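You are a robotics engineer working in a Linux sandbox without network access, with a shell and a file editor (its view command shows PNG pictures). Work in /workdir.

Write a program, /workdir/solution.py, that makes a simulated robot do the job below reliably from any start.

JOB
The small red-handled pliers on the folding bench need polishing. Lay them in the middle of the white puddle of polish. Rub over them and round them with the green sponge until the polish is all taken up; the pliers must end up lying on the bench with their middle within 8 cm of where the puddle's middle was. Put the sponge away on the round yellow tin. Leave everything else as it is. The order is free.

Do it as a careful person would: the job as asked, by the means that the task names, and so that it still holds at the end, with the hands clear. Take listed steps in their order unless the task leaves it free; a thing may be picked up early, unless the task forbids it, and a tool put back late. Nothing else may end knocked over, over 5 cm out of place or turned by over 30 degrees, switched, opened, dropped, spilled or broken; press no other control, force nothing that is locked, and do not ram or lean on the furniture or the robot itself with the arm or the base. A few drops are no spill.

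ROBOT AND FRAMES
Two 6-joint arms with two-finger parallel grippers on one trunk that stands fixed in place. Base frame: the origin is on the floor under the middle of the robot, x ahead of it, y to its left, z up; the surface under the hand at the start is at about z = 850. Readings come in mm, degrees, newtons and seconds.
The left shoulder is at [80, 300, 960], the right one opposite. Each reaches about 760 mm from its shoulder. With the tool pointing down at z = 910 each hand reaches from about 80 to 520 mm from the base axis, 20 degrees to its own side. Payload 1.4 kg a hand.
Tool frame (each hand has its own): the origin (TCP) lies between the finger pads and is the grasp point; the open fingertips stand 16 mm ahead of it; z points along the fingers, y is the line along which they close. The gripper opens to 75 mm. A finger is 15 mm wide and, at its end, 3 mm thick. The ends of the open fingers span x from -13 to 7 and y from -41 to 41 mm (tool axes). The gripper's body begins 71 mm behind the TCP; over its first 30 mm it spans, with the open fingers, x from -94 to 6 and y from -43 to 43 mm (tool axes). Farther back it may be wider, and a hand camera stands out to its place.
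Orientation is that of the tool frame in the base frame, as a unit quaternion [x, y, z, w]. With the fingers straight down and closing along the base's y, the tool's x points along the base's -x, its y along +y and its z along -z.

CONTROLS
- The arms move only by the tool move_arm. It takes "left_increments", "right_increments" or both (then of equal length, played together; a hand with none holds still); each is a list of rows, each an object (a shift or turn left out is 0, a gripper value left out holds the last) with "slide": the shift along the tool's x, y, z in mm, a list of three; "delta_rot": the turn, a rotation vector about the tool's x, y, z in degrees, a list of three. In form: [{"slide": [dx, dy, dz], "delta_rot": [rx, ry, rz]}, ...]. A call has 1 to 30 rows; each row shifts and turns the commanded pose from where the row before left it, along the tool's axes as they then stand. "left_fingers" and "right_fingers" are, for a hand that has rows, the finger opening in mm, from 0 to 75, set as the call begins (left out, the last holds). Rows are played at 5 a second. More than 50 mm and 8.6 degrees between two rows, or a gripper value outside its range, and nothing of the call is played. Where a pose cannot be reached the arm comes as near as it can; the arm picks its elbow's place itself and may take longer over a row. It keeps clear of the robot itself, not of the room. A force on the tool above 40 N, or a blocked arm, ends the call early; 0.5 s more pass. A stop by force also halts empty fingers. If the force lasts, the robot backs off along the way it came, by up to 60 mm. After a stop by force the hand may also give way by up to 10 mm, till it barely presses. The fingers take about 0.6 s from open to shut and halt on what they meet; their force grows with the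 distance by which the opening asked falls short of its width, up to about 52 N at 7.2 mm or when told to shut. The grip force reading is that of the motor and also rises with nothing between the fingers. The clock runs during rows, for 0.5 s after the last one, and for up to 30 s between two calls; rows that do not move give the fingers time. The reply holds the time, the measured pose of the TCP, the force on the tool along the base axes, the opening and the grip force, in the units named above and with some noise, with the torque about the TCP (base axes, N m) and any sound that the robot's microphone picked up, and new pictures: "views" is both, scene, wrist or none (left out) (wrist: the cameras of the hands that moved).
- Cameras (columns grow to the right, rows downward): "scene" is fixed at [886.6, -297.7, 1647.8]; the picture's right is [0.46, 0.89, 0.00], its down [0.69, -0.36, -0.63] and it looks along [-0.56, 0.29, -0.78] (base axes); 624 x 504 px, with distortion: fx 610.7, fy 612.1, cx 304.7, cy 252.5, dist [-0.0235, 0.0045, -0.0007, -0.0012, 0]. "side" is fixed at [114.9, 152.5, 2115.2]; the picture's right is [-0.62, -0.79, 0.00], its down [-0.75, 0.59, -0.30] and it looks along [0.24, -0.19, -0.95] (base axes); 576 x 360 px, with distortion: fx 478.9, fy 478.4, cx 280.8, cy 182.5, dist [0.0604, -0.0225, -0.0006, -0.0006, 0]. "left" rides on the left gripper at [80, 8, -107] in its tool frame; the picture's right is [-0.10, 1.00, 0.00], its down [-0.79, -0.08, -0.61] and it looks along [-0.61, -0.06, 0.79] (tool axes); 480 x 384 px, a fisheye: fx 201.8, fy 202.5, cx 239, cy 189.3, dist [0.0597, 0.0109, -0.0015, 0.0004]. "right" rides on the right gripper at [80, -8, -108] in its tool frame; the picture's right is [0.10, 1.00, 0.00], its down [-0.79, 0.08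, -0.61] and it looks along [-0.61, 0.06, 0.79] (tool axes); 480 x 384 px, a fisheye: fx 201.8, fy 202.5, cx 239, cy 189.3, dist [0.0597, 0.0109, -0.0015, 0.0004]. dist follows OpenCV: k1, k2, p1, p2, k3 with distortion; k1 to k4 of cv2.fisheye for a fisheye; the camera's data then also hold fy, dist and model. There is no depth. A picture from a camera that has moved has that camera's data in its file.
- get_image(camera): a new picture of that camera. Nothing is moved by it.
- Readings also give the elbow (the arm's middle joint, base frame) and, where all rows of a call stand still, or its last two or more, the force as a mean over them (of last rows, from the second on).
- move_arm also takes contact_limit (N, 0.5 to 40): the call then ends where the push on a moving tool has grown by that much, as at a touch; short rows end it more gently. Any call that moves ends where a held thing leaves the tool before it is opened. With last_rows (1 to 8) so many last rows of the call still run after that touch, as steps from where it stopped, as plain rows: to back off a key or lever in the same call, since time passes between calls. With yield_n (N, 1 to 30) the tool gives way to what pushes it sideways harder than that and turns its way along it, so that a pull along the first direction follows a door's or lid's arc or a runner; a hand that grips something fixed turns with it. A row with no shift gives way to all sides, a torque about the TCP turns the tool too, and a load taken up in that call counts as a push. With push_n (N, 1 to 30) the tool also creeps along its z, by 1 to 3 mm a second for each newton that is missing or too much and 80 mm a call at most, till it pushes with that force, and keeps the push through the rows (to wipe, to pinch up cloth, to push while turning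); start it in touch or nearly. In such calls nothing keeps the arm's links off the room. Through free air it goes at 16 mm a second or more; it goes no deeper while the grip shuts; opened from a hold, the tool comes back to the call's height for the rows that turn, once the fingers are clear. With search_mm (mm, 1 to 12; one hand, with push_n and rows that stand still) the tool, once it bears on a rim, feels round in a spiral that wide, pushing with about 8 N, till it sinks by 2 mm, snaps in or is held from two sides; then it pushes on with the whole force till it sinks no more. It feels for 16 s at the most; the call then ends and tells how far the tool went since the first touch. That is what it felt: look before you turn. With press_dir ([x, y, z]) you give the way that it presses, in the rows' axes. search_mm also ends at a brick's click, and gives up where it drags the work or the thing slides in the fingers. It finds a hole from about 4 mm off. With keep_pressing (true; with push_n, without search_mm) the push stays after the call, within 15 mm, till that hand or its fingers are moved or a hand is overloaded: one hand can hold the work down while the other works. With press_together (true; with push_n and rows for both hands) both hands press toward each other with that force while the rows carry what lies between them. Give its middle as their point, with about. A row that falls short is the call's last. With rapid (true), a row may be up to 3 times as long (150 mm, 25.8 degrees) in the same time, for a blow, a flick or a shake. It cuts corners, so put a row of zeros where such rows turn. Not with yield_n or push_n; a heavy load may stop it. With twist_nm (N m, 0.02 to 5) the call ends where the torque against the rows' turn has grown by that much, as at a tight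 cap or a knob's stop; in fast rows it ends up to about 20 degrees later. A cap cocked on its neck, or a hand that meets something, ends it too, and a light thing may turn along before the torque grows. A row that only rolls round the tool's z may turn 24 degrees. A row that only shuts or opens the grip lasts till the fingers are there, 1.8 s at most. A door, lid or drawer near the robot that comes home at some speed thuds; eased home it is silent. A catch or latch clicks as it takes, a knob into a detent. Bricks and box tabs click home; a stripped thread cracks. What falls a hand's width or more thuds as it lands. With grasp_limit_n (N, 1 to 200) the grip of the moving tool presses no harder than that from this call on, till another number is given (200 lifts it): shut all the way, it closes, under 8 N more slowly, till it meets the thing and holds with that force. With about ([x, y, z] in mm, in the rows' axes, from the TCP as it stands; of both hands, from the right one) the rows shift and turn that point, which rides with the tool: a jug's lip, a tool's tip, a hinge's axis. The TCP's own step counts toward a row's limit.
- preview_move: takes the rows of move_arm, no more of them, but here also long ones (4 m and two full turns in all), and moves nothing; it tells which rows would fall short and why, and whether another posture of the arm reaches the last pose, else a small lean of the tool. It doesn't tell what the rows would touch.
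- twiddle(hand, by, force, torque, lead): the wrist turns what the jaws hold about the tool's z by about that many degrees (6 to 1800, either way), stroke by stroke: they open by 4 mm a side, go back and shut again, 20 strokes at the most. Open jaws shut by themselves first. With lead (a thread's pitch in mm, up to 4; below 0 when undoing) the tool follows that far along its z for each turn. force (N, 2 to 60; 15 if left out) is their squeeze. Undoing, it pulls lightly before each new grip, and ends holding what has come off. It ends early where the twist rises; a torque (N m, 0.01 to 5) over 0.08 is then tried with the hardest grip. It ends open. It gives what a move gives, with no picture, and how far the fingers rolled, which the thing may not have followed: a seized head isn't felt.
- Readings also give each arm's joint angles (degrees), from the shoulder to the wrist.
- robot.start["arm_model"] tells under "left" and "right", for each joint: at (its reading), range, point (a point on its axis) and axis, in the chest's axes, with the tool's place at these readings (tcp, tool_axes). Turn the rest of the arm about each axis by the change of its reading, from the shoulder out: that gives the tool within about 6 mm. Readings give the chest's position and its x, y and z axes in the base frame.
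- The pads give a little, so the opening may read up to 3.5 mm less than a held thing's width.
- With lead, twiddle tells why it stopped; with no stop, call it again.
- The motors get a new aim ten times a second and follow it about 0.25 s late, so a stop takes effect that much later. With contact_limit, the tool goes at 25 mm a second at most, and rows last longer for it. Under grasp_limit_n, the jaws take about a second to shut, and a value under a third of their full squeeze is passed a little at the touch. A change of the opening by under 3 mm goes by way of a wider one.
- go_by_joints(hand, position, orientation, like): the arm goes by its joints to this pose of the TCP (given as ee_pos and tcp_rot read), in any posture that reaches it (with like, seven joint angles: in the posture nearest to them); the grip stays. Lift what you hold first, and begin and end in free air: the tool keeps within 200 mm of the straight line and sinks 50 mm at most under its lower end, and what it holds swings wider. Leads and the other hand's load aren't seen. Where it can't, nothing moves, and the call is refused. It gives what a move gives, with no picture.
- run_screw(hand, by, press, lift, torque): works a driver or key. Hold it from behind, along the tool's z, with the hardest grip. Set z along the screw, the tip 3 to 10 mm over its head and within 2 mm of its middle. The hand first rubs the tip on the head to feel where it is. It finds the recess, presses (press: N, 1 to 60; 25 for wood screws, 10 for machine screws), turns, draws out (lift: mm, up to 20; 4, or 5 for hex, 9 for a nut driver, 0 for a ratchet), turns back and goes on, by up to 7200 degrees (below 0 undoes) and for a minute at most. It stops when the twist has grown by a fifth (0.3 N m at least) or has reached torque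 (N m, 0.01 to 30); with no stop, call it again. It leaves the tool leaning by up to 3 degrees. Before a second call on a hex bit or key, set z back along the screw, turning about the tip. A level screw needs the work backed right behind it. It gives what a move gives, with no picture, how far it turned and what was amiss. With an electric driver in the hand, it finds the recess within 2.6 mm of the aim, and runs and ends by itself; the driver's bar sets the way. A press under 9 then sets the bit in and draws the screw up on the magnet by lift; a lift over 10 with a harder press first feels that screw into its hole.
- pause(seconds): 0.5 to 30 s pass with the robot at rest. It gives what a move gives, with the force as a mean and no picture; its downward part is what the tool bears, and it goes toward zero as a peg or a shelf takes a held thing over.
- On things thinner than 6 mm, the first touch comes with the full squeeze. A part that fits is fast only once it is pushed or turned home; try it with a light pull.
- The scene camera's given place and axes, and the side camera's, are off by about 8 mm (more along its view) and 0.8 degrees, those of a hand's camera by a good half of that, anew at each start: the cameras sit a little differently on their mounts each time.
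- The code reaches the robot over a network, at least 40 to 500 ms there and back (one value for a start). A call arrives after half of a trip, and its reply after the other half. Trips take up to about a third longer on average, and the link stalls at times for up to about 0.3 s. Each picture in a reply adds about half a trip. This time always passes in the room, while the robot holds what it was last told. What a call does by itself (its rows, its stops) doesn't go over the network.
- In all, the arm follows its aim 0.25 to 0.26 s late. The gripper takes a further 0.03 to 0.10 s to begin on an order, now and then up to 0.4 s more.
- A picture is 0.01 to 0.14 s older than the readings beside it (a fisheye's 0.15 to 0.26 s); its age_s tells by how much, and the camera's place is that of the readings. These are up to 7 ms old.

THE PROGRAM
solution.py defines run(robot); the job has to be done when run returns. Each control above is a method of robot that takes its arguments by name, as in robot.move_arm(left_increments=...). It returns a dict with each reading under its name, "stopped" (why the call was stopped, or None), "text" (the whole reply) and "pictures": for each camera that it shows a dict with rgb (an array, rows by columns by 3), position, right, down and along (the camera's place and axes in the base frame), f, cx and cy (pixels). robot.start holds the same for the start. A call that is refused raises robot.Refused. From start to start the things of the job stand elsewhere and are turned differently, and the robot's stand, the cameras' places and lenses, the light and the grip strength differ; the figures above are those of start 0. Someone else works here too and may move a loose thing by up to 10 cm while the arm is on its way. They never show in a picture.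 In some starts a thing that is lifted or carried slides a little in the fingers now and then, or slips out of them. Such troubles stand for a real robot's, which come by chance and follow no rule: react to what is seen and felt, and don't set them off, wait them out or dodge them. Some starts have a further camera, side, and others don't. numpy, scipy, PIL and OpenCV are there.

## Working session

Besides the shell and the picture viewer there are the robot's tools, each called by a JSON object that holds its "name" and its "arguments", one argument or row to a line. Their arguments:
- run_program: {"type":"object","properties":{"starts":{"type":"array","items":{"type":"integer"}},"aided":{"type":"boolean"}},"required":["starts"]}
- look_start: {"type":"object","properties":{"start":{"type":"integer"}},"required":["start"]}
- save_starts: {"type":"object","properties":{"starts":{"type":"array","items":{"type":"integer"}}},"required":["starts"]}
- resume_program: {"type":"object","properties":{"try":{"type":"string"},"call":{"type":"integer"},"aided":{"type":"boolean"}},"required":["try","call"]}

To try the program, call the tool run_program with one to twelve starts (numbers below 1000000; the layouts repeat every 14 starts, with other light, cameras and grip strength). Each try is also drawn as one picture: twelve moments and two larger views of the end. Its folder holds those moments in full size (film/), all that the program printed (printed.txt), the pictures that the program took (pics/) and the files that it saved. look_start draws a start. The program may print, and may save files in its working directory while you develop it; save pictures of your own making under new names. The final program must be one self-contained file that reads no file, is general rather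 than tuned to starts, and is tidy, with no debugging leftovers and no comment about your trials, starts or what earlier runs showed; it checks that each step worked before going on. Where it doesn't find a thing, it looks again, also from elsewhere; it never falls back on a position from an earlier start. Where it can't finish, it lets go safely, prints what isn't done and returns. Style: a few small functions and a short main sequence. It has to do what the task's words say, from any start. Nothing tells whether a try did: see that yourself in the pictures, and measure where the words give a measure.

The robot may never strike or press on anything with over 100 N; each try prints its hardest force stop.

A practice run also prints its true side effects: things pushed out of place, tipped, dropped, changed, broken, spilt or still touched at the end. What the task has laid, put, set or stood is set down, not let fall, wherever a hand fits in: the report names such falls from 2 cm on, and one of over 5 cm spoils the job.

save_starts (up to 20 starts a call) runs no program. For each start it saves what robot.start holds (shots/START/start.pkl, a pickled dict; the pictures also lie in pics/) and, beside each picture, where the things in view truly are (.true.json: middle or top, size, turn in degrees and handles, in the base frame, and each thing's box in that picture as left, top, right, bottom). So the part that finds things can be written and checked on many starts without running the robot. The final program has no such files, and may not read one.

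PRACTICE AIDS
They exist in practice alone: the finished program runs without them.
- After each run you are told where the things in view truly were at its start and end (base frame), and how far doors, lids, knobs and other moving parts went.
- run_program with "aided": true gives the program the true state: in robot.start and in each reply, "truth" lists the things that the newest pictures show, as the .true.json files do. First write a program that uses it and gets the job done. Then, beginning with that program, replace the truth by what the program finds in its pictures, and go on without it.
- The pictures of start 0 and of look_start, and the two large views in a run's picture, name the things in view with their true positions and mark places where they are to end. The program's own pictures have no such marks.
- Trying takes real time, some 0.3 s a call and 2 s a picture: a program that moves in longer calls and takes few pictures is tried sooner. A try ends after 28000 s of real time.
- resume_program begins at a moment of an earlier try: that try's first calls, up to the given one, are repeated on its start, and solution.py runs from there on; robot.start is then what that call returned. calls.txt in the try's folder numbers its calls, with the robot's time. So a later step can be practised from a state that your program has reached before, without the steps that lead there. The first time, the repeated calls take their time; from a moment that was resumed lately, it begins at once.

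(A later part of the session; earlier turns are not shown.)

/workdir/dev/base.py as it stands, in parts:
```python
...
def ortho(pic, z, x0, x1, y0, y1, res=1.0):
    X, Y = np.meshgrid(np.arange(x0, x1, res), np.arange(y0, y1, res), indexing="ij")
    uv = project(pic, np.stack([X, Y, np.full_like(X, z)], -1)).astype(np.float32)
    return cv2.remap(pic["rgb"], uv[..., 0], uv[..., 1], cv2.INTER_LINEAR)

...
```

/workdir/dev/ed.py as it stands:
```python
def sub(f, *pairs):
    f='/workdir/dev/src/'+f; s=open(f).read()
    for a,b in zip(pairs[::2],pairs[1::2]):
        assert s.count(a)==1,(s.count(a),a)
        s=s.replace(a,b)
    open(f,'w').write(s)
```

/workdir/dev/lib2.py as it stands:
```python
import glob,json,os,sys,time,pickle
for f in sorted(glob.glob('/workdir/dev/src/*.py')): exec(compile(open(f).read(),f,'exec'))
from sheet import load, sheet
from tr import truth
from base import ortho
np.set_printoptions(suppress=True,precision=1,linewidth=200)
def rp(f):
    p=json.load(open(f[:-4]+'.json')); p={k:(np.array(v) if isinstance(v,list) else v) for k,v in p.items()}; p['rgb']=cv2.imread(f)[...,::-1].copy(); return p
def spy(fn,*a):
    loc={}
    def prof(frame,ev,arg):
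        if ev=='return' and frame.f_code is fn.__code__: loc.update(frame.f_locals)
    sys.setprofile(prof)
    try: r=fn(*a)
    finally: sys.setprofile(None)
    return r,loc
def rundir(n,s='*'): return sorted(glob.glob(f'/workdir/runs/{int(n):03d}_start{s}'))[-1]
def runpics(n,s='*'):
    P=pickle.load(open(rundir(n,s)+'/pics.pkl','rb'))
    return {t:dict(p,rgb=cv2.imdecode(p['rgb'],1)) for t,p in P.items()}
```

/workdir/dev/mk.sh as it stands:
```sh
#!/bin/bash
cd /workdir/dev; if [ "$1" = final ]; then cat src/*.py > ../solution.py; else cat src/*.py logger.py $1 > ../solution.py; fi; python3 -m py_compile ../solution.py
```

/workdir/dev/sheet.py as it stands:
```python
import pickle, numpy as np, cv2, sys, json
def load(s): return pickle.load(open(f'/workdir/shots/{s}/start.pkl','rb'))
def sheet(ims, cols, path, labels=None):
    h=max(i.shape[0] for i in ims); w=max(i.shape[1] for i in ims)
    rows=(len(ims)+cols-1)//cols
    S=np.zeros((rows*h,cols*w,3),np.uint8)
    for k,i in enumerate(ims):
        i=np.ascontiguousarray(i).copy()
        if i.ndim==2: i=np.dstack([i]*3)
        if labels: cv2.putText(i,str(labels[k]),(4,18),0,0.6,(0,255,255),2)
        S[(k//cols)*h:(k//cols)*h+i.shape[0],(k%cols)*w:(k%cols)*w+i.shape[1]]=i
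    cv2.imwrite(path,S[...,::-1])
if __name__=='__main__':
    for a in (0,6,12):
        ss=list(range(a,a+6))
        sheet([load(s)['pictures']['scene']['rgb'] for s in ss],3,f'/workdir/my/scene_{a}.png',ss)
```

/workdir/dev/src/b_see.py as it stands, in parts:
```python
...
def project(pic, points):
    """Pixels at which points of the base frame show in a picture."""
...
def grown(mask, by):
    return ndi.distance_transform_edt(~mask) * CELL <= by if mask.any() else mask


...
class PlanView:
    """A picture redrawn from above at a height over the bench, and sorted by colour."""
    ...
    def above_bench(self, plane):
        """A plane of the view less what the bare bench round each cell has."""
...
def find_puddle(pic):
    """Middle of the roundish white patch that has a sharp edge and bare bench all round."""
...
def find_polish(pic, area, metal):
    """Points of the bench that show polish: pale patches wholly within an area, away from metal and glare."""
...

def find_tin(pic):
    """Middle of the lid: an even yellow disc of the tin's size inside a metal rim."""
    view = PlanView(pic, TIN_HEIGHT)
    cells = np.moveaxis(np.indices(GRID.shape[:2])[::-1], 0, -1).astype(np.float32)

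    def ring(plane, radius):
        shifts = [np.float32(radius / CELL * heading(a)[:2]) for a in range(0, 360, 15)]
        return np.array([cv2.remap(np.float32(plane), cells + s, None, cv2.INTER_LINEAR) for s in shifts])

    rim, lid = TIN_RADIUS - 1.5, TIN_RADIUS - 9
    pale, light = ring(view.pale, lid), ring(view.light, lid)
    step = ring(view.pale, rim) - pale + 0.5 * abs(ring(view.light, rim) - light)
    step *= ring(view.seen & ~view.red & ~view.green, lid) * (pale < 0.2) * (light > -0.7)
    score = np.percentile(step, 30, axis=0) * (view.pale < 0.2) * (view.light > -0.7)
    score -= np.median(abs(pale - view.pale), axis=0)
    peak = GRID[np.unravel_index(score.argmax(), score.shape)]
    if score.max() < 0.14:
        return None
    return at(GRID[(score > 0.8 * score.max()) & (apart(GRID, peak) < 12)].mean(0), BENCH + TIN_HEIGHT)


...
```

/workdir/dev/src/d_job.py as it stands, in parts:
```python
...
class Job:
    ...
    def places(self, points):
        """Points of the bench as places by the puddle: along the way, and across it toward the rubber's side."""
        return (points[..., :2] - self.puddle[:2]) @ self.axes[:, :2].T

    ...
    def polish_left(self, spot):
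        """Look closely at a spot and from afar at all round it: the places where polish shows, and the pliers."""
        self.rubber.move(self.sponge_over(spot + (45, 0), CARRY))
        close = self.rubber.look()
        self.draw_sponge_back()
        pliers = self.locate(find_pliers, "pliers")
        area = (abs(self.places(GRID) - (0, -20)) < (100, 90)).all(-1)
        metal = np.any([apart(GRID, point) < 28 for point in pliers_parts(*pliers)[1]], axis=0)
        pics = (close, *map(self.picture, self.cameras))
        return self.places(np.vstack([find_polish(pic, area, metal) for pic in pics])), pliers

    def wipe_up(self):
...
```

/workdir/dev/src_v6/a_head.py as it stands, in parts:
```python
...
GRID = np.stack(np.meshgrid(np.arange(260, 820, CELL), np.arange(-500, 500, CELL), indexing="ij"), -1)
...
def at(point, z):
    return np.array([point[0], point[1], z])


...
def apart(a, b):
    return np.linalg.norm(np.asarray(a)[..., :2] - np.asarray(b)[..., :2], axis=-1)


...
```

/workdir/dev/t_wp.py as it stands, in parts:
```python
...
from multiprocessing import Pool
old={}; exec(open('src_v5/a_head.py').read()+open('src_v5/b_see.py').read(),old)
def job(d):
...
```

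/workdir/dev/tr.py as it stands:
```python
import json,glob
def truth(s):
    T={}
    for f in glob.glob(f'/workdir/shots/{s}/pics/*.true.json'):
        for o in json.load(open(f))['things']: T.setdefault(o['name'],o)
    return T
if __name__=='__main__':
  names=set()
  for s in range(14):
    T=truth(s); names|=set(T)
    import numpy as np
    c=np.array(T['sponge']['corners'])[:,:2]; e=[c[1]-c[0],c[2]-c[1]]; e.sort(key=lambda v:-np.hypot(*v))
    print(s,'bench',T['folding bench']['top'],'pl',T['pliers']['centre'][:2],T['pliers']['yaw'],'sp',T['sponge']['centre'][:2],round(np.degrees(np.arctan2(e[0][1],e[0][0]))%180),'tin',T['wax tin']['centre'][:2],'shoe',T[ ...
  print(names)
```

View /workdir/my/ends41.png

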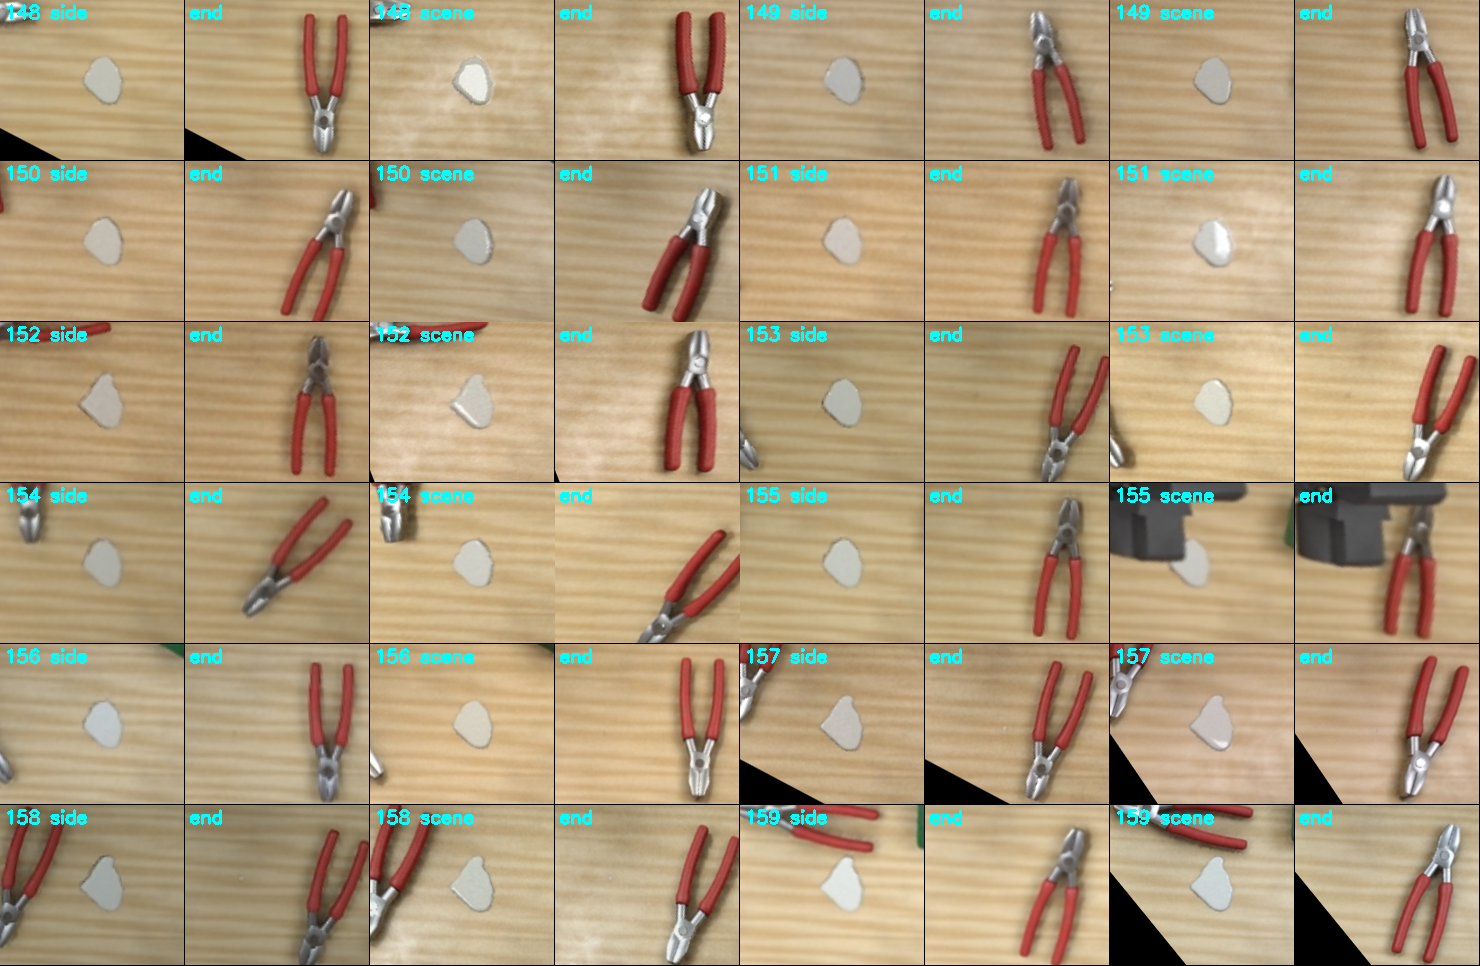

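```bash
cd /workdir/dev; cat > t_speck.py <<'EOF'
from lib2 import *
ims=[];lab=[]
for s in (157,158):
    d=f'/workdir/runs/041_start{s}/pics/'
    x,y=find_puddle(rp(sorted(glob.glob(d+'*_side.png'))[1]))[:2]
    L=sorted(glob.glob(d+'*_left.png'))[-5:-2]
    for f in L:
        n=int(f.split('/')[-1][:3])
        g=[h for h in sorted(glob.glob(d+'*_side.png')) if int(h.split('/')[-1][:3])>n][0]
        ims.append(rp(f)['rgb'][:260,70:410]); lab.append(f'{s} {n}')
        ims.append(ortho(rp(g),850,x-70,x+70,y-100,y+80,0.55)); lab.append('side')
sheet(ims,4,'/workdir/my/a.png',lab)
EOF
python3 t_speck.py; sed -n 36,56p ../runs/041_start149/calls.txt | tr '\n' ';'
```

```text
36 58.8 s move_arm;37 60.1 s move_arm;38 61.3 s move_arm;39 62.5 s move_arm;40 63.5 s move_arm;41 67.0 s move_arm;42 68.4 s move_arm;43 69.4 s move_arm;44 70.1 s move_arm;45 73.9 s move_arm;46 74.9 s move_arm;47 75.0 s get_image;48 78.9 s move_arm;49 80.1 s move_arm;50 80.9 s move_arm;51 83.0 s move_arm;52 83.7 s move_arm;53 85.5 s move_arm;54 86.5 s move_arm;55 87.7 s move_arm;56 89.1 s move_arm;
```

View /workdir/my/a.png

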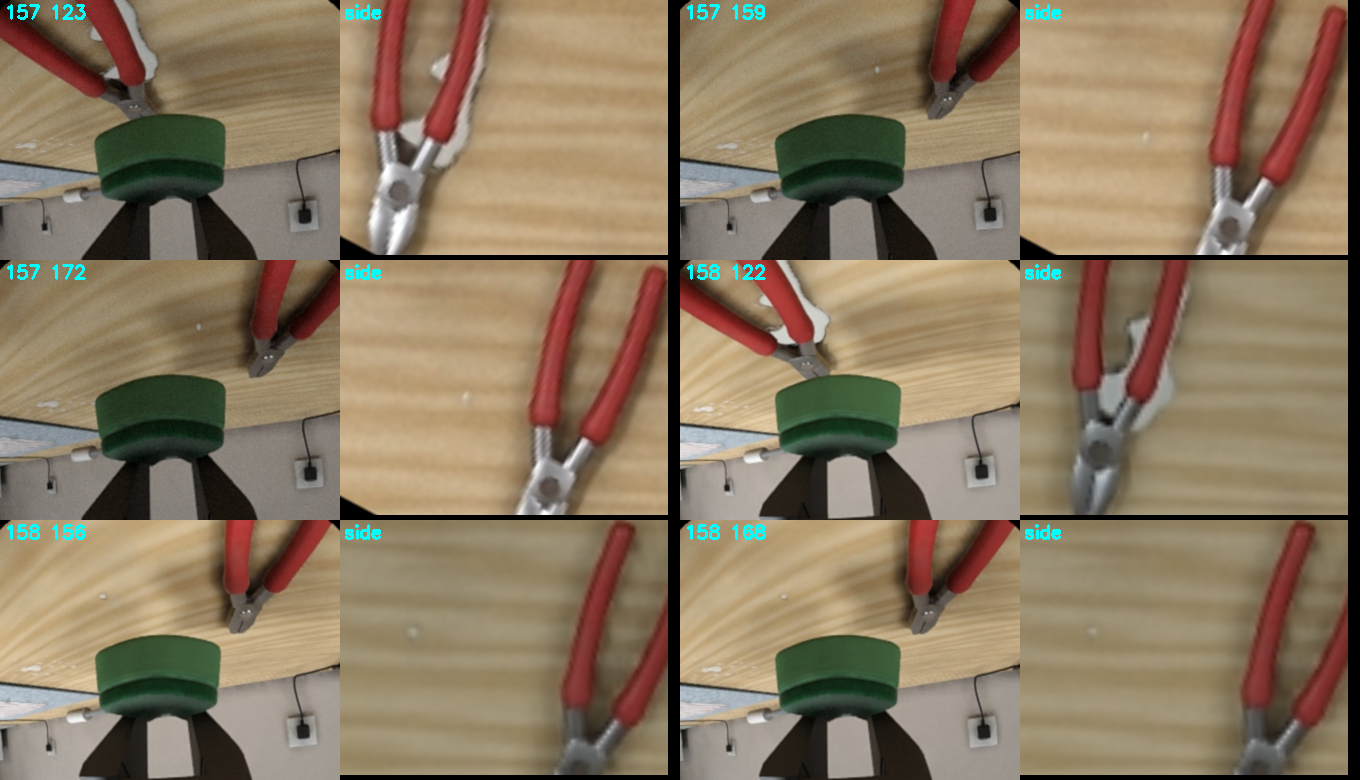

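```bash
cd /workdir/dev; cat > t_speck2.py <<'EOF'
from lib2 import *
ims=[];lab=[]
for d in sorted(glob.glob('/workdir/runs/03[78]_*')+glob.glob('/workdir/runs/041_*')):
    s=int(d[-3:]); d+='/pics/'
    x,y=find_puddle(rp(sorted(glob.glob(d+'*_side.png'))[1]))[:2]
    L=[f for f in sorted(glob.glob(d+'*_left.png')) if int(f.split('/')[-1][:3])>100 and abs(rp(f)['position'][1]-y-40)<75 and rp(f)['position'][2]<975]
    N=[int(h.split('/')[-1][:3]) for h in glob.glob(d+'*_s*.png')]
    L=[f for f in L if sum(1<n-int(f.split('/')[-1][:3])<7 for n in N)>=3]
    f=L[-1]
    ims.append(rp(f)['rgb'][:150,90:370]); lab.append(f'{s} {f.split("/")[-1][:3]}')
sheet(ims,6,'/workdir/my/a.png',lab)
EOF
python3 t_speck2.py
```

```text
(no output)
```

View /workdir/my/a.png

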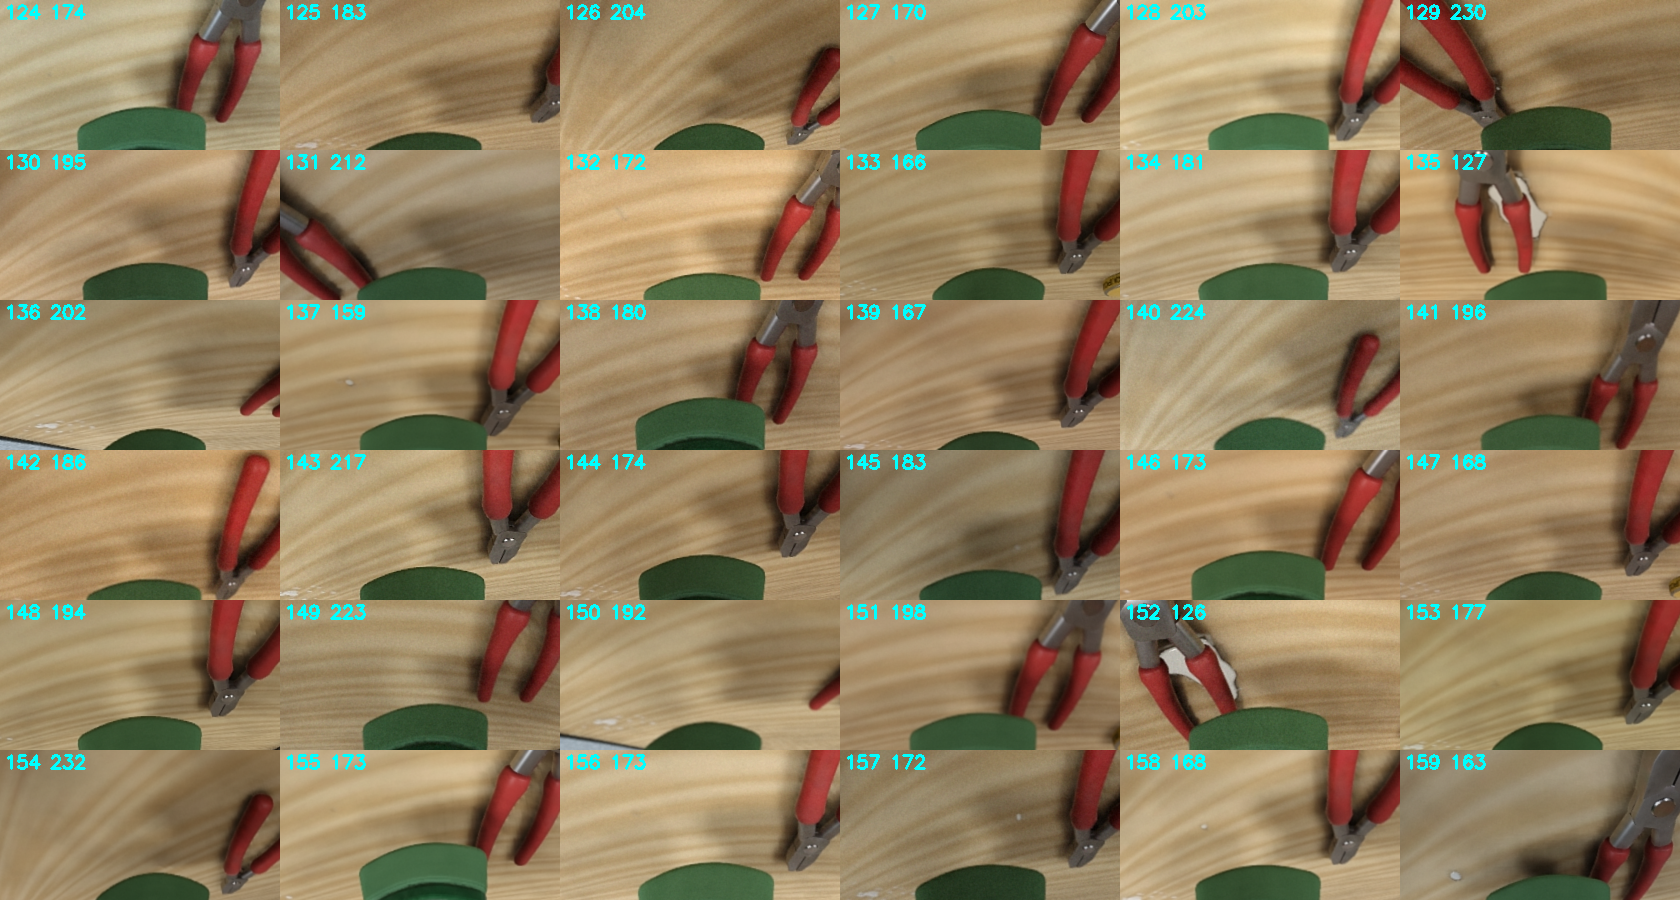

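```bash
cd /workdir/dev; cat > t_speck3.py <<'EOF'
from lib2 import *
from multiprocessing import Pool
ring=abs(np.hypot(*np.mgrid[-3:4,-3:4])-3)<0.6
def one(d):
    out=[]
    s=int(d[-3:]); d+='/pics/'
    pud=find_puddle(rp(sorted(glob.glob(d+'*_side.png'))[1]))
    N=[int(h.split('/')[-1][:3]) for h in glob.glob(d+'*_s*.png')]
    L=[f for f in sorted(glob.glob(d+'*_left.png'))[:-2] if 100<int(f.split('/')[-1][:3]) and (s!=145 or int(f.split('/')[-1][:3])<188)]
    for f in L:
        p=rp(f); v=PlanView(p)
        sc=v.pale-ndi.maximum_filter(v.pale,footprint=ring)
        li=v.light-ndi.median_filter(v.light,footprint=ring)
        ok=ndi.minimum_filter(v.wood,footprint=ring)&(apart(GRID,pud+[0,-20,0])<115)&~grown(v.red|v.green,6)
        sc=np.where(ok,sc,-1)
        for k in range(2):
            i=np.unravel_index(sc.argmax(),sc.shape)
            u,w=project(p,at(GRID[i],850)).round().astype(int)
            im=np.pad(p['rgb'],((30,30),(30,30),(0,0)))[w:w+60,u:u+60]
            out.append((sc[i],li[i],s,f.split('/')[-1][:3],f==L[-1],GRID[i]-pud[:2],im))
            sc[apart(GRID,GRID[i])<8]=-1
    return out
with Pool(2) as P: R=sum(P.map(one,sorted(glob.glob('/workdir/runs/03[78]_*')+glob.glob('/workdir/runs/041_*'))),[])
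R.sort(key=lambda r:-r[0]); print(len(R))
for r in R[:40]: print('%.3f %.2f'%r[:2],*r[2:6])
sheet([cv2.resize(r[6],(180,180),interpolation=cv2.INTER_CUBIC) for r in R[:40]],8,'/workdir/my/a.png',['%d %s %.2f'%(r[2],r[3],r[0]) for r in R[:40]])
EOF
python3 t_speck3.py
```

```text
256
0.280 0.30 157 172 True [  4.8 -35.3]
0.233 0.29 157 159 False [  4.8 -35.3]
0.220 0.16 137 159 False [ 15.  -77.8]
0.214 0.15 125 155 False [ 17.3 -69.3]
0.185 0.11 136 178 False [-38.6 -67.5]
0.154 0.08 158 156 False [-17.9 -56.9]
0.139 0.45 129 187 False [22.2 -2.5]
0.136 0.13 145 183 True [ 40.2 -37.7]
0.117 0.13 129 162 False [-11.8 -22.5]
0.113 0.07 158 168 True [-17.9 -56.9]
0.110 0.12 145 171 False [ 40.2 -39.7]
0.104 0.32 144 174 True [44.2 32.6]
0.103 0.10 153 165 False [-13.1 -65.4]
0.096 0.14 150 168 False [-33.1 -56.9]
0.094 0.26 129 149 False [36.2 21.5]
0.091 0.26 159 163 False [   3.4 -120.3]
0.089 0.44 144 161 False [44.2 34.6]
0.087 0.35 129 162 False [34.2 23.5]
0.083 0.22 143 204 False [60.2 11.4]
0.076 0.41 139 154 False [97.1 22.6]
0.074 0.29 148 181 False [88.  41.6]
0.072 0.22 158 156 False [56.1 33.1]
0.072 0.21 144 125 False [ 26.2 -57.4]
0.071 0.29 158 168 True [58.1 33.1]
0.070 0.17 126 176 False [-24.5 -57. ]
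0.067 0.33 137 159 False [81.  46.2]
0.067 0.15 133 154 False [-22.5  47.3]
0.066 0.53 143 191 False [58.2 11.4]
0.066 0.17 143 217 True [62.2 11.4]
0.064 0.35 157 172 True [62.8 12.7]
0.064 0.35 130 165 False [76.8 32.6]
0.063 0.09 137 189 True [-3.  52.2]
0.061 0.15 133 166 True [-22.5  47.3]
0.059 0.20 130 165 False [12.8 42.6]
0.059 0.10 132 158 False [63.8 45.1]
0.059 0.19 157 159 False [62.8 12.7]
0.058 0.13 157 123 False [-13.2 -69.3]
0.055 0.21 143 217 True [-3.8 27.4]
0.053 0.12 142 186 True [16.7 34.4]
0.052 0.14 131 200 False [  9.7 -69.3]
```

View /workdir/my/a.png

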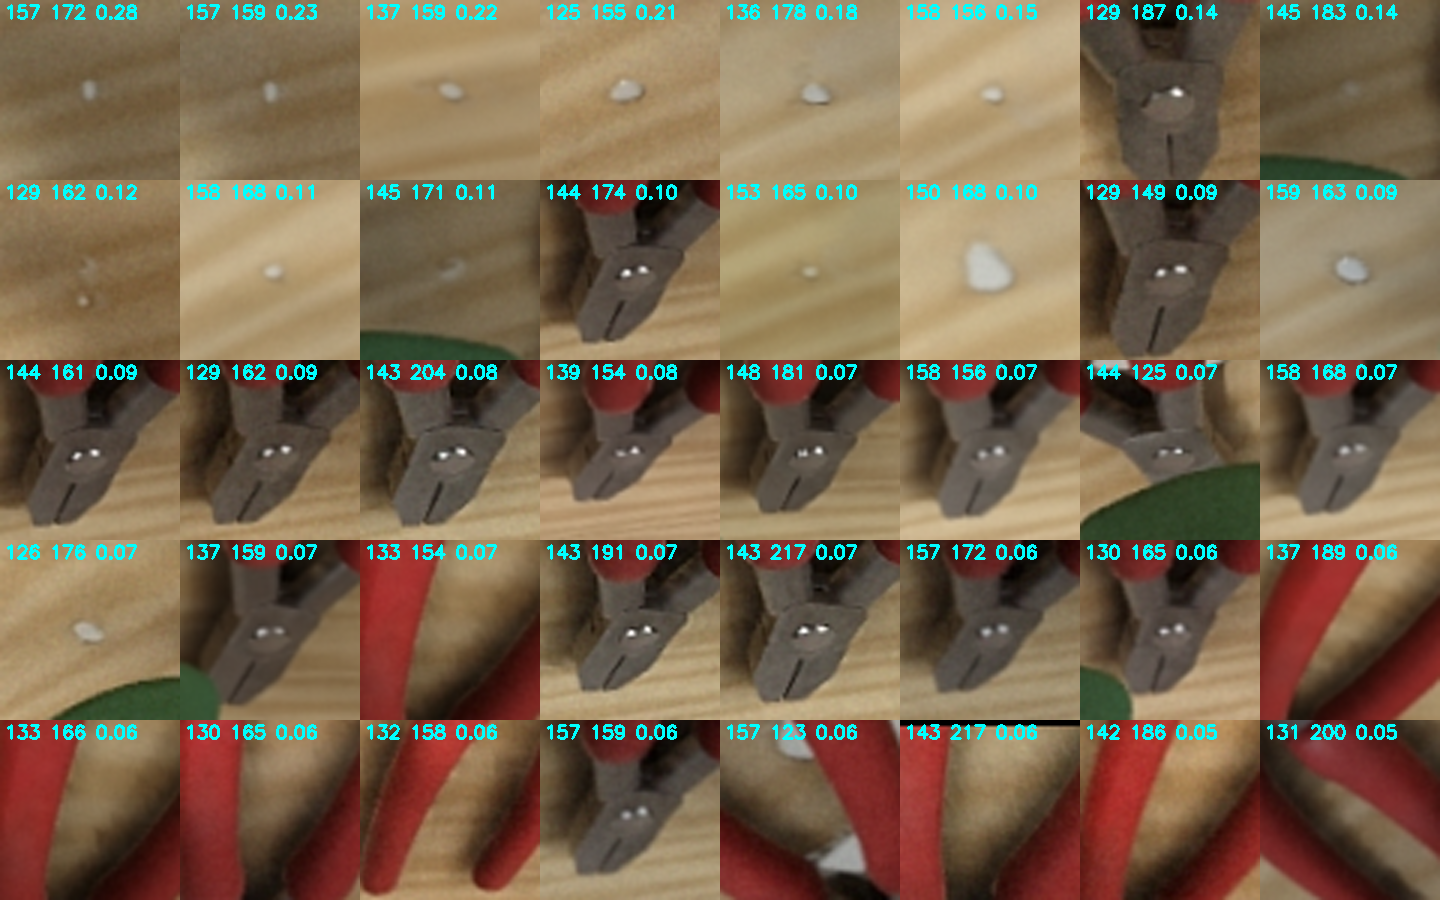

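```bash
cd /workdir/dev; cat > e.py <<'EOF'
from ed import sub
sub("b_see.py",
'''def find_tin(pic):''','''def find_drops(pic, area):
    """Points in an area where a hand's camera shows a single drop, paler than the bare bench close round it."""
    view = PlanView(pic)
    pale, ring = view.above_bench(view.pale), abs(np.hypot(*np.mgrid[-3:4, -3:4]) - 3) < 0.6
    bare = view.wood & (pale < 0.12) & ~grown(view.red | view.green, 4)
    return GRID[area & (pale > 0.08 + ndi.maximum_filter(np.where(bare, pale, np.inf), footprint=ring))]


def find_tin(pic):''')
sub("d_job.py",
'''        pics = (close, *map(self.picture, self.cameras))
        return self.places(np.vstack([find_polish(pic, area, metal) for pic in pics])), pliers
''',
'''        patches = [find_polish(pic, area, metal) for pic in (close, *map(self.picture, self.cameras))]
        return self.places(np.vstack([*patches, find_drops(close, area & ~metal)])), pliers
''')
EOF
python3 e.py; cat > t_speck4.py <<'EOF'
from lib2 import *
from multiprocessing import Pool
def one(d):
    out=[]
    s=int(d[-3:]); d+='/pics/'
    pud=find_puddle(rp(sorted(glob.glob(d+'*_side.png'))[1]))
    L=[f for f in sorted(glob.glob(d+'*_left.png'))[:-2] if 100<int(f.split('/')[-1][:3]) and (s!=145 or int(f.split('/')[-1][:3])<188)]
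    for f in L:
        q=find_drops(rp(f),apart(GRID,pud+[0,-20,0])<135)
        if len(q): out.append((s,f.split('/')[-1][:3],'LAST' if f==L[-1] else '',len(q),(q-pud[:2])[[0,-1]].round().tolist()))
    return out
with Pool(2) as P: R=sum(P.map(one,[d for n in sys.argv[1:] for d in sorted(glob.glob(f'/workdir/runs/{int(n):03d}_*'))]),[])
for r in R: print(*r)
EOF
python3 t_speck4.py 31 37 38 41; ./mk.sh
```

```text
129 162  2 [[-14.0, -23.0], [-12.0, -23.0]]
136 178  4 [[-39.0, -67.0], [-37.0, -65.0]]
137 159  5 [[13.0, -78.0], [17.0, -78.0]]
145 171  1 [[40.0, -40.0], [40.0, -40.0]]
145 183 LAST 2 [[38.0, -38.0], [40.0, -38.0]]
153 165  1 [[-13.0, -65.0], [-13.0, -65.0]]
157 159  4 [[3.0, -35.0], [7.0, -35.0]]
157 172 LAST 5 [[3.0, -35.0], [7.0, -35.0]]
158 156  3 [[-18.0, -57.0], [-16.0, -57.0]]
158 168 LAST 2 [[-18.0, -57.0], [-16.0, -57.0]]
```

```bash
cd /workdir/dev; cat > t_speck5.py <<'EOF'
from lib2 import *
for f in ('037_start125/pics/155','037_start126/pics/176','041_start159/pics/163','041_start150/pics/168','038_start136/pics/178','038_start137/pics/159'):
    d='/workdir/runs/'+f; pud=find_puddle(rp(sorted(glob.glob(d[:-3]+'*_side.png'))[1]))
    a=apart(GRID,pud+[0,-20,0])<135; p=rp(d+'_left.png')
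    q=find_polish(p,a,apart(GRID,pud+[0,60,0])<60)
    print(f,len(q),(q-pud[:2])[q[:,1]<pud[1]-40][:2].round().tolist(),len(find_drops(p,a)))
EOF
python3 t_speck5.py; sed -i 's/np.mgrid\[-3:4, -3:4\]) - 3) < 0.6/np.mgrid[-4:5, -4:5]) - 4) < 0.5/' src/b_see.py; python3 t_speck5.py;  python3 t_speck4.py 31 37 38 41
```

```text
037_start125/pics/155 14 [[13.0, -71.0], [13.0, -69.0]] 0
037_start126/pics/176 28 [[-31.0, -57.0], [-31.0, -55.0]] 0
041_start159/pics/163 26 [[-3.0, -120.0], [-3.0, -118.0]] 0
041_start150/pics/168 25 [[-39.0, -57.0], [-39.0, -55.0]] 0
038_start136/pics/178 0 [] 4
038_start137/pics/159 5 [[13.0, -78.0], [15.0, -80.0]] 5
037_start125/pics/155 14 [[13.0, -71.0], [13.0, -69.0]] 4
037_start126/pics/176 28 [[-31.0, -57.0], [-31.0, -55.0]] 0
041_start159/pics/163 26 [[-3.0, -120.0], [-3.0, -118.0]] 0
041_start150/pics/168 25 [[-39.0, -57.0], [-39.0, -55.0]] 0
038_start136/pics/178 0 [] 4
038_start137/pics/159 5 [[13.0, -78.0], [15.0, -80.0]] 7
116 158  5 [[2.0, -54.0], [6.0, -52.0]]
125 155  4 [[15.0, -71.0], [17.0, -67.0]]
129 162  2 [[-14.0, -23.0], [-12.0, -23.0]]
136 178  4 [[-39.0, -67.0], [-37.0, -65.0]]
137 159  7 [[13.0, -78.0], [17.0, -76.0]]
145 171  4 [[40.0, -40.0], [42.0, -38.0]]
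145 183 LAST 5 [[38.0, -38.0], [42.0, -38.0]]
157 159  7 [[3.0, -35.0], [7.0, -33.0]]
157 172 LAST 8 [[3.0, -35.0], [7.0, -33.0]]
158 156  3 [[-18.0, -57.0], [-16.0, -57.0]]
158 168 LAST 2 [[-18.0, -57.0], [-16.0, -57.0]]
```

```bash
cd /workdir/dev; ./mk.sh
```

```text
(no output)
```

{"name": "run_program", "arguments": {
  "starts": [157,158,145,149,151],
  "aided": true
}}

```text
start 157: the program ran to its end; ended at 339 s after 178 calls; force stops 0; side effects: none; picture: runs/042_start157/film.png
truly, at the start (base frame, mm): pliers middle [428.0, -176.0, 858.0], turned -18.0 degrees; folding bench top [688.0, -300.0, 850.0], turned -90.0 degrees; sponge middle [433.0, 175.0, 866.0]; wax tin middle [613.0, 130.0, 859.0], turned 59.0 degrees; shoe middle [508.0, 381.0, 887.0], turned -90.0 degrees; shoe middle [508.0, 499.0, 887.0], turned -90.0 degrees; shoe dryer dial middle [738.0, 255.0, 914.0], turned to 0.0 degrees (shut 0.0, open 90.0); ironing pad middle [578.0, -700.0, 854.0], turned -90.0 degrees; tea towel middle [578.0, -703.0, 859.0], its own corners [[429.0, -506.0, 859.0], [429.0, -868.0, 862.0], [709.0, -887.0, 860.0], [708.0, -526.0, 865.0]], 100% lying open
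truly, at the end (base frame, mm): pliers middle [530.0, -28.0, 858.0], turned -18.0 degrees; folding bench top [688.0, -300.0, 850.0], turned -90.0 degrees; sponge middle [608.0, 130.0, 884.0]; wax tin middle [613.0, 130.0, 859.0], turned 59.0 degrees; shoe middle [508.0, 381.0, 887.0], turned -90.0 degrees; shoe middle [508.0, 499.0, 887.0], turned -90.0 degrees
truly, parts that move: shoe dryer dial turns from 0 (shut) to 90 (open) degrees: 0 at the start, 0 to 0 on the way, 0 at the end; shoe dryer lid turns from 0 (shut) to 100 (open) degrees: -0 at the start, -0 to -0 on the way, -0 at the end

start 158: the program ran to its end; ended at 404 s after 218 calls; force stops 0; side effects: none; picture: runs/042_start158/film.png
truly, at the start (base frame, mm): pliers middle [504.0, -169.0, 858.0], turned -20.0 degrees; folding bench top [688.0, -300.0, 850.0], turned -90.0 degrees; sponge middle [389.0, 161.0, 866.0]; wax tin middle [569.0, 119.0, 859.0], turned 100.0 degrees; shoe middle [508.0, 381.0, 887.0], turned -90.0 degrees; shoe middle [508.0, 499.0, 887.0], turned -90.0 degrees; shoe dryer dial middle [738.0, 255.0, 914.0], turned to 0.0 degrees (shut 0.0, open 90.0); ironing pad middle [578.0, -700.0, 854.0], turned -90.0 degrees; tea towel middle [578.0, -703.0, 859.0], its own corners [[429.0, -506.0, 859.0], [429.0, -868.0, 862.0], [709.0, -887.0, 860.0], [708.0, -526.0, 865.0]], 100% lying open
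truly, at the end (base frame, mm): pliers middle [517.0, -62.0, 858.0], turned -19.0 degrees; folding bench top [688.0, -300.0, 850.0], turned -90.0 degrees; sponge middle [560.0, 118.0, 884.0]; wax tin middle [569.0, 119.0, 859.0], turned 100.0 degrees; shoe middle [508.0, 381.0, 887.0], turned -90.0 degrees; shoe middle [508.0, 499.0, 887.0], turned -90.0 degrees
truly, parts that move: shoe dryer dial turns from 0 (shut) to 90 (open) degrees: 0 at the start, 0 to 0 on the way, 0 at the end
Trouble: the right hand does not find the pliers.

start 145: the program ran to its end; ended at 325 s after 182 calls; force stops 0; side effects: none; picture: runs/042_start145/film.png
truly, at the start (base frame, mm): pliers middle [425.0, -103.0, 858.0], turned -100.0 degrees; folding bench top [688.0, -300.0, 850.0], turned -90.0 degrees; sponge middle [431.0, 83.0, 866.0]; wax tin middle [515.0, 200.0, 859.0], turned 6.0 degrees; shoe middle [508.0, 381.0, 887.0], turned -90.0 degrees; shoe middle [508.0, 499.0, 887.0], turned -90.0 degrees; shoe dryer dial middle [738.0, 255.0, 914.0], turned to 0.0 degrees (shut 0.0, open 90.0); ironing pad middle [578.0, -700.0, 854.0], turned -90.0 degrees; tea towel middle [578.0, -703.0, 859.0], its own corners [[429.0, -506.0, 859.0], [429.0, -868.0, 862.0], [709.0, -887.0, 860.0], [708.0, -526.0, 865.0]], 100% lying open
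truly, at the end (base frame, mm): pliers middle [535.0, -17.0, 858.0], turned 158.0 degrees; folding bench top [688.0, -300.0, 850.0], turned -90.0 degrees; sponge middle [522.0, 197.0, 884.0]; wax tin middle [515.0, 200.0, 859.0], turned 6.0 degrees; shoe middle [508.0, 381.0, 887.0], turned -90.0 degrees; shoe middle [508.0, 499.0, 887.0], turned -90.0 degrees
truly, parts that move: shoe dryer dial turns from 0 (shut) to 90 (open) degrees: 0 at the start, 0 to 0 on the way, 0 at the end; shoe dryer lid turns from 0 (shut) to 100 (open) degrees: -0 at the start, -0 to -0 on the way, -0 at the end

start 149: the program ran to its end; ended at 329 s after 184 calls; force stops 0; side effects: none; picture: runs/042_start149/film.png
truly, at the start (base frame, mm): pliers middle [548.0, -188.0, 858.0], turned -116.0 degrees; folding bench top [688.0, -200.0, 850.0], turned -90.0 degrees; sponge middle [507.0, 209.0, 866.0]; wax tin middle [561.0, 339.0, 859.0], turned 59.0 degrees; shoe middle [508.0, 481.0, 887.0], turned -90.0 degrees; shoe middle [508.0, 599.0, 887.0], turned -90.0 degrees; shoe dryer dial middle [738.0, 355.0, 914.0], turned to 0.0 degrees (shut 0.0, open 90.0); ironing pad middle [578.0, -600.0, 854.0], turned -90.0 degrees; tea towel middle [578.0, -603.0, 859.0], its own corners [[429.0, -406.0, 859.0], [429.0, -768.0, 862.0], [709.0, -787.0, 860.0], [708.0, -426.0, 865.0]], 100% lying open
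truly, at the end (base frame, mm): pliers middle [515.0, 94.0, 858.0], turned -171.0 degrees; folding bench top [688.0, -200.0, 850.0], turned -90.0 degrees; sponge middle [560.0, 348.0, 884.0]; wax tin middle [561.0, 339.0, 859.0], turned 58.0 degrees; shoe middle [508.0, 481.0, 887.0], turned -90.0 degrees; shoe middle [508.0, 599.0, 887.0], turned -90.0 degrees; ironing pad middle [578.0, -600.0, 854.0], turned -90.0 degrees; tea towel middle [578.0, -603.0, 859.0], its own corners [[429.0, -406.0, 859.0], [429.0, -768.0, 862.0], [709.0, -787.0, 860.0], [708.0, -426.0, 865.0]], 100% lying open
truly, parts that move: shoe dryer dial turns from 0 (shut) to 90 (open) degrees: 0 at the start, 0 to 0 on the way, 0 at the end; shoe dryer lid turns from 0 (shut) to 100 (open) degrees: -0 at the start, -0 to -0 on the way, -0 at the end

start 151: the program ran to its end; ended at 336 s after 172 calls; force stops 0; side effects: none; picture: runs/042_start151/film.png
truly, at the start (base frame, mm): pliers middle [585.0, -230.0, 858.0], turned 91.0 degrees; folding bench top [688.0, -250.0, 850.0], turned -90.0 degrees; sponge middle [462.0, 255.0, 866.0]; wax tin middle [636.0, 168.0, 859.0], turned 155.0 degrees; shoe middle [508.0, 431.0, 887.0], turned -90.0 degrees; shoe middle [508.0, 549.0, 887.0], turned -90.0 degrees; shoe dryer dial middle [738.0, 305.0, 914.0], turned to 0.0 degrees (shut 0.0, open 90.0); ironing pad middle [578.0, -650.0, 854.0], turned -90.0 degrees; tea towel middle [578.0, -653.0, 859.0], its own corners [[429.0, -456.0, 859.0], [429.0, -818.0, 862.0], [709.0, -837.0, 860.0], [708.0, -476.0, 865.0]], 100% lying open
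truly, at the end (base frame, mm): pliers middle [527.0, 16.0, 858.0], turned -6.0 degrees; folding bench top [688.0, -250.0, 850.0], turned -90.0 degrees; sponge middle [639.0, 165.0, 884.0]; wax tin middle [636.0, 168.0, 859.0], turned 155.0 degrees; shoe middle [508.0, 431.0, 887.0], turned -90.0 degrees; shoe middle [508.0, 549.0, 887.0], turned -90.0 degrees
truly, parts that move: shoe dryer dial turns from 0 (shut) to 90 (open) degrees: 0 at the start, 0 to 0 on the way, 0 at the end; shoe dryer lid turns from 0 (shut) to 100 (open) degrees: -0 at the start, -0 to -0 on the way, -0 at the end
```

```bash
cd /workdir/dev; for s in 157 158 145 149 151; do echo == $s; grep -E "find_drops|polish_left .*->|!!|^[0-9/]+ +rub \(|lay_pliers [-0-9]" ../runs/042_start$s/log.txt | sed -n '/find_drops/,$p' | cut -c1-150; done; sed -n '/fingers left 28/,+8p' ../runs/042_start149/log.txt | cut -c1-220; grep '!!' ../runs/042_start149/log.txt; python3 t_speck2.py >/dev/null 2>&1; grep -h "short by" ../runs/0[34]*/log.txt | cut -c1-260 | tail -5
```

```text
== 157
114/206/858     find_drops <110_left> cells7565 -> []
114/206/858   polish_left  -> (n120 at [  5.8 -36.9],([ 490.2 -118.5  858. ],-19.1,0.2))
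148/280/1186     find_drops <144_left> cells7637 -> []
148/280/1186   polish_left  -> ([],([529.6 -19.3 858. ],-17.9,0.2))
160/314/1329     find_drops <156_left> cells7639 -> []
160/314/1329   polish_left  -> ([],([529.6 -19.3 858. ],-17.8,0.3))
== 158
121/209/820     find_drops <117_left> cells7633 -> []
121/209/820   polish_left  -> (n112 at [  0.3 -26.9],([ 513.4 -106.1  858. ],-11.3,0.3))
155/273/1108     find_drops <151_left> cells7983 -> []
155/273/1108   polish_left  -> (n106 at [ 18.7 -60.9],([549.9  -9.  858. ],-19.0,0.3))
168/312/1264     find_drops <164_left> cells7983 -> []
168/312/1264   polish_left  -> ([],([549.9  -8.9 858. ],-19.0,0.3))
181/350/1410     find_drops <177_left> cells7982 -> []
181/350/1410   polish_left  -> ([],([549.9  -8.9 858. ],-19.0,0.3))
== 145
115/196/816     find_drops <111_left> cells7531 -> []
115/196/816   polish_left  -> (n220 at [ 31.3 -41.8],([ 495.7 -122.6  858. ],157.7,0.2))
150/268/1135     find_drops <146_left> cells7566 -> []
150/268/1135   polish_left  -> ([],([528.1 -30.6 858. ],157.3,0.1))
164/307/1292     find_drops <160_left> cells7566 -> []
164/307/1292   polish_left  -> ([],([528.2 -30.7 858. ],157.3,0.1))
== 149
119/207/835     find_drops <115_left> cells7606 -> []
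119/207/835   polish_left  -> (n146 at [ 13.3 -34.7],([522.4 -35.4 858. ],174.9,0.0))
154/277/1147     find_drops <150_left> cells7581 -> []
154/277/1147   polish_left  -> ([],([515.8  72.  858. ],-170.4,0.0))
167/309/1275     find_drops <163_left> cells7582 -> []
167/309/1275   polish_left  -> ([],([515.8  72.  858. ],-170.4,0.0))
== 151
109/213/840     find_drops <105_left> cells7534 -> []
109/213/840   polish_left  -> ([],([502.7 -62.6 858. ],2.6,0.1))
141/277/1121     find_drops <137_left> cells7671 -> []
141/277/1121   polish_left  -> ([],([517.8  26.2 858. ],-6.5,0.0))
153/310/1251     find_drops <149_left> cells7669 -> []
153/310/1251   polish_left  -> ([],([517.8  26.3 858. ],-6.4,0.0))
43/68/134     fingers left 28 -> None | aim [506.2 198.3 876.1 -97.9  40.8   0.7] lag [0.1 0.2 0.5] w 29.1 sq 12.7 F [-2.4, -0.7, 0.9]
43/68/134     draw_sponge_back 
44/72/152          TRUE sponge [447.0, 279.0, 919.0] [939.0]
44/72/152       move left -> None | aim [442.4 269.1 926.7 -30.9  40.    0. ] lag [ 1.7 -1.6 -3.2] w 29.0 sq 12.1 F [2.6, 0.5, 0.9]
44/72/152   lay_pliers  49.1
45/72/156     find_pliers <45_side> -> ([523.2  24.3 858. ],-129.2,0.1)
45/72/156   lay_pliers  -> ([523.2  24.3 858. ],-129.2,0.1)
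45/72/156   take_pliers  right (-50,7,180,45,0.0,0.0) [523.2  24.3 858. ] -129.2 0.1
45/72/156     look_closely  right [491.7 -14.5 935.   50.8  45.    0. ] 8  pliers
42/66/127     !! text (call 42): stopped in row 3 (left hand): the held thing left the tool; the commanded pose is now the measured one
229/429/1110       !! text (call 229): left hand out of reach, approached as far as the arm can: row 11 (row 11: the arm can't take that pose from this posture; short by 7.0 mm and 0.0 degrees)
76/134/311         !! text (call 76): right hand out of reach, approached as far as the arm can: row 1 (row 1: the arm can't take that pose from this posture; short by 0.0 mm and 5.0 degrees)
104/195/552       !! text (call 104): right hand out of reach, approached as far as the arm can: row 1 (row 1: the arm can't take that pose from this posture; short by 0.0 mm and 5.0 degrees)
58/87/387     !! text (call 58): left hand out of reach, approached as far as the arm can: row 1 (row 1: the arm can't take that pose from this posture; short by 0.0 mm and 4.0 degrees)
109/189/773     !! text (call 109): left hand out of reach, approached as far as the arm can: row 16 (row 16: the arm is stretched; short by 4.0 mm and 0.0 degrees)
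```

```bash
cd /workdir/dev; cat x_120.py; tail -22 ../runs/041_start157/calls.txt | tr '\n' ';'; echo; tail -22 ../runs/041_start158/calls.txt | tr '\n' ';'; cat > ../solution.py <<'EOF'
def run(robot):
    print(list(robot.start))
    print(robot.start["text"])
    raise SystemExit
EOF
```

```text
def _run(robot):
    robot.start = dict(robot.pause(seconds=0.5), arm_model={'left': {'at': [0.22, 26.71, 0.0, 93.32, 59.73, 89.68, -0.31], 'range': [[-148.0, 173.0], [-88.0, 118.0], [0.0, 0.0], [2.0, 175.0], [-88.0, 88.0], [2.0, 178.0], [-118.0, 118.0]], 'point': [[60.0, 300.0, -40.9], [80.0, 299.9, 0.0], [80.0, 299.9, 0.0], [198.6, 299.4, 235.8], [440.8, 298.5, 165.2], [480.6, 298.4, 91.3], [441.2, 298.3, 55.9]], 'axis': [[0.0, 0.0, -1.0], [0.0039, 1.0, 0.0], [0.0, 0.0, 0.0], [0.0039, 1.0, 0.0], [0.0039, 1.0, 0.0], [1.0, -0.0039, 0.0041], [-0.0041, 0.0056, 1.0]], 'slides': [False, False, False, False, False, False, False], 'tcp': [397.8, 298.0, -75.3], 'tool_axes': [[-1.0, 0.0093, -0.0042], [0.0093, 0.9999, -0.0056], [0.0041, -0.0056, -1.0]]}, 'right': {'at': [-0.26, 26.76, 0.0, 93.22, 59.64, 89.74, -0.24], 'range': [[-148.0, 173.0], [-88.0, 118.0], [0.0, 0.0], [2.0, 175.0], [-88.0, 88.0], [2.0, 178.0], [-118.0, 118.0]], 'point': [[60.0, -300.0, -40.9], [80.0, -300.1, 0.0], [80.0, -300.1, 0.0], [198.9, -300.6, 235.7], [441.1, -301.7, 165.3], [481.1, -301.9, 91.5], [441.8, -301.6, 56.0]], 'axis': [[0.0, 0.0, 1.0], [0.0045, 1.0, 0.0], [0.0, 0.0, 0.0], [0.0045, 1.0, 0.0], [0.0045, 1.0, 0.0], [-1.0, 0.0045, -0.0066], [0.0066, 0.0045, -1.0]], 'slides': [False, False, False, False, False, False, False], 'tcp': [398.7, -301.0, -75.3], 'tool_axes': [[-1.0, 0.0004, -0.0066], [0.0004, 1.0, 0.0045], [0.0066, 0.0045, -1.0]]}})
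    robot.start["pictures"] = {c: robot.get_image(camera=c)["pictures"][c] for c in ("scene", "side", "left", "right")}
    job = Job(robot); job.puddle = np.array([568., -20, 850]); job.tin = np.array([569., 265, 868]); job.choose_way()
    job.cameras["scene"] += [16, -18, 0]; job.room = np.full(GRID.shape[:2], 99.); job.sponge_untouched = False
    job.rubber.holds, job.rubber.grip = "sponge", Grip(14, 8, 0, job.rubber.aim[4])
    for step in (job.rub_over, job.rub_round, job.wipe_up, job.put_sponge_away, job.centre_pliers): print(job.attempt(step))
136 287.6 s move_arm;137 290.9 s move_arm;138 291.9 s move_arm;139 297.3 s move_arm;140 297.6 s get_image;141 298.5 s get_image;142 298.8 s get_image;143 301.9 s move_arm;144 302.8 s move_arm;145 303.2 s get_image;146 304.0 s get_image;147 306.3 s move_arm;148 307.4 s move_arm;149 309.0 s move_arm;150 311.1 s move_arm;151 313.1 s move_arm;152 314.0 s move_arm;153 318.1 s move_arm;154 318.3 s get_image;155 319.1 s get_image;156 319.8 s get_image;157 320.3 s get_image;
135 265.6 s move_arm;136 268.4 s move_arm;137 269.2 s move_arm;138 273.8 s move_arm;139 273.9 s get_image;140 274.5 s get_image;141 274.7 s get_image;142 277.1 s move_arm;143 277.9 s move_arm;144 278.1 s get_image;145 278.6 s get_image;146 280.4 s move_arm;147 281.5 s move_arm;148 282.9 s move_arm;149 284.5 s move_arm;150 286.3 s move_arm;151 287.1 s move_arm;152 290.6 s move_arm;153 290.8 s get_image;154 291.3 s get_image;155 291.8 s get_image;156 292.1 s get_image;
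```

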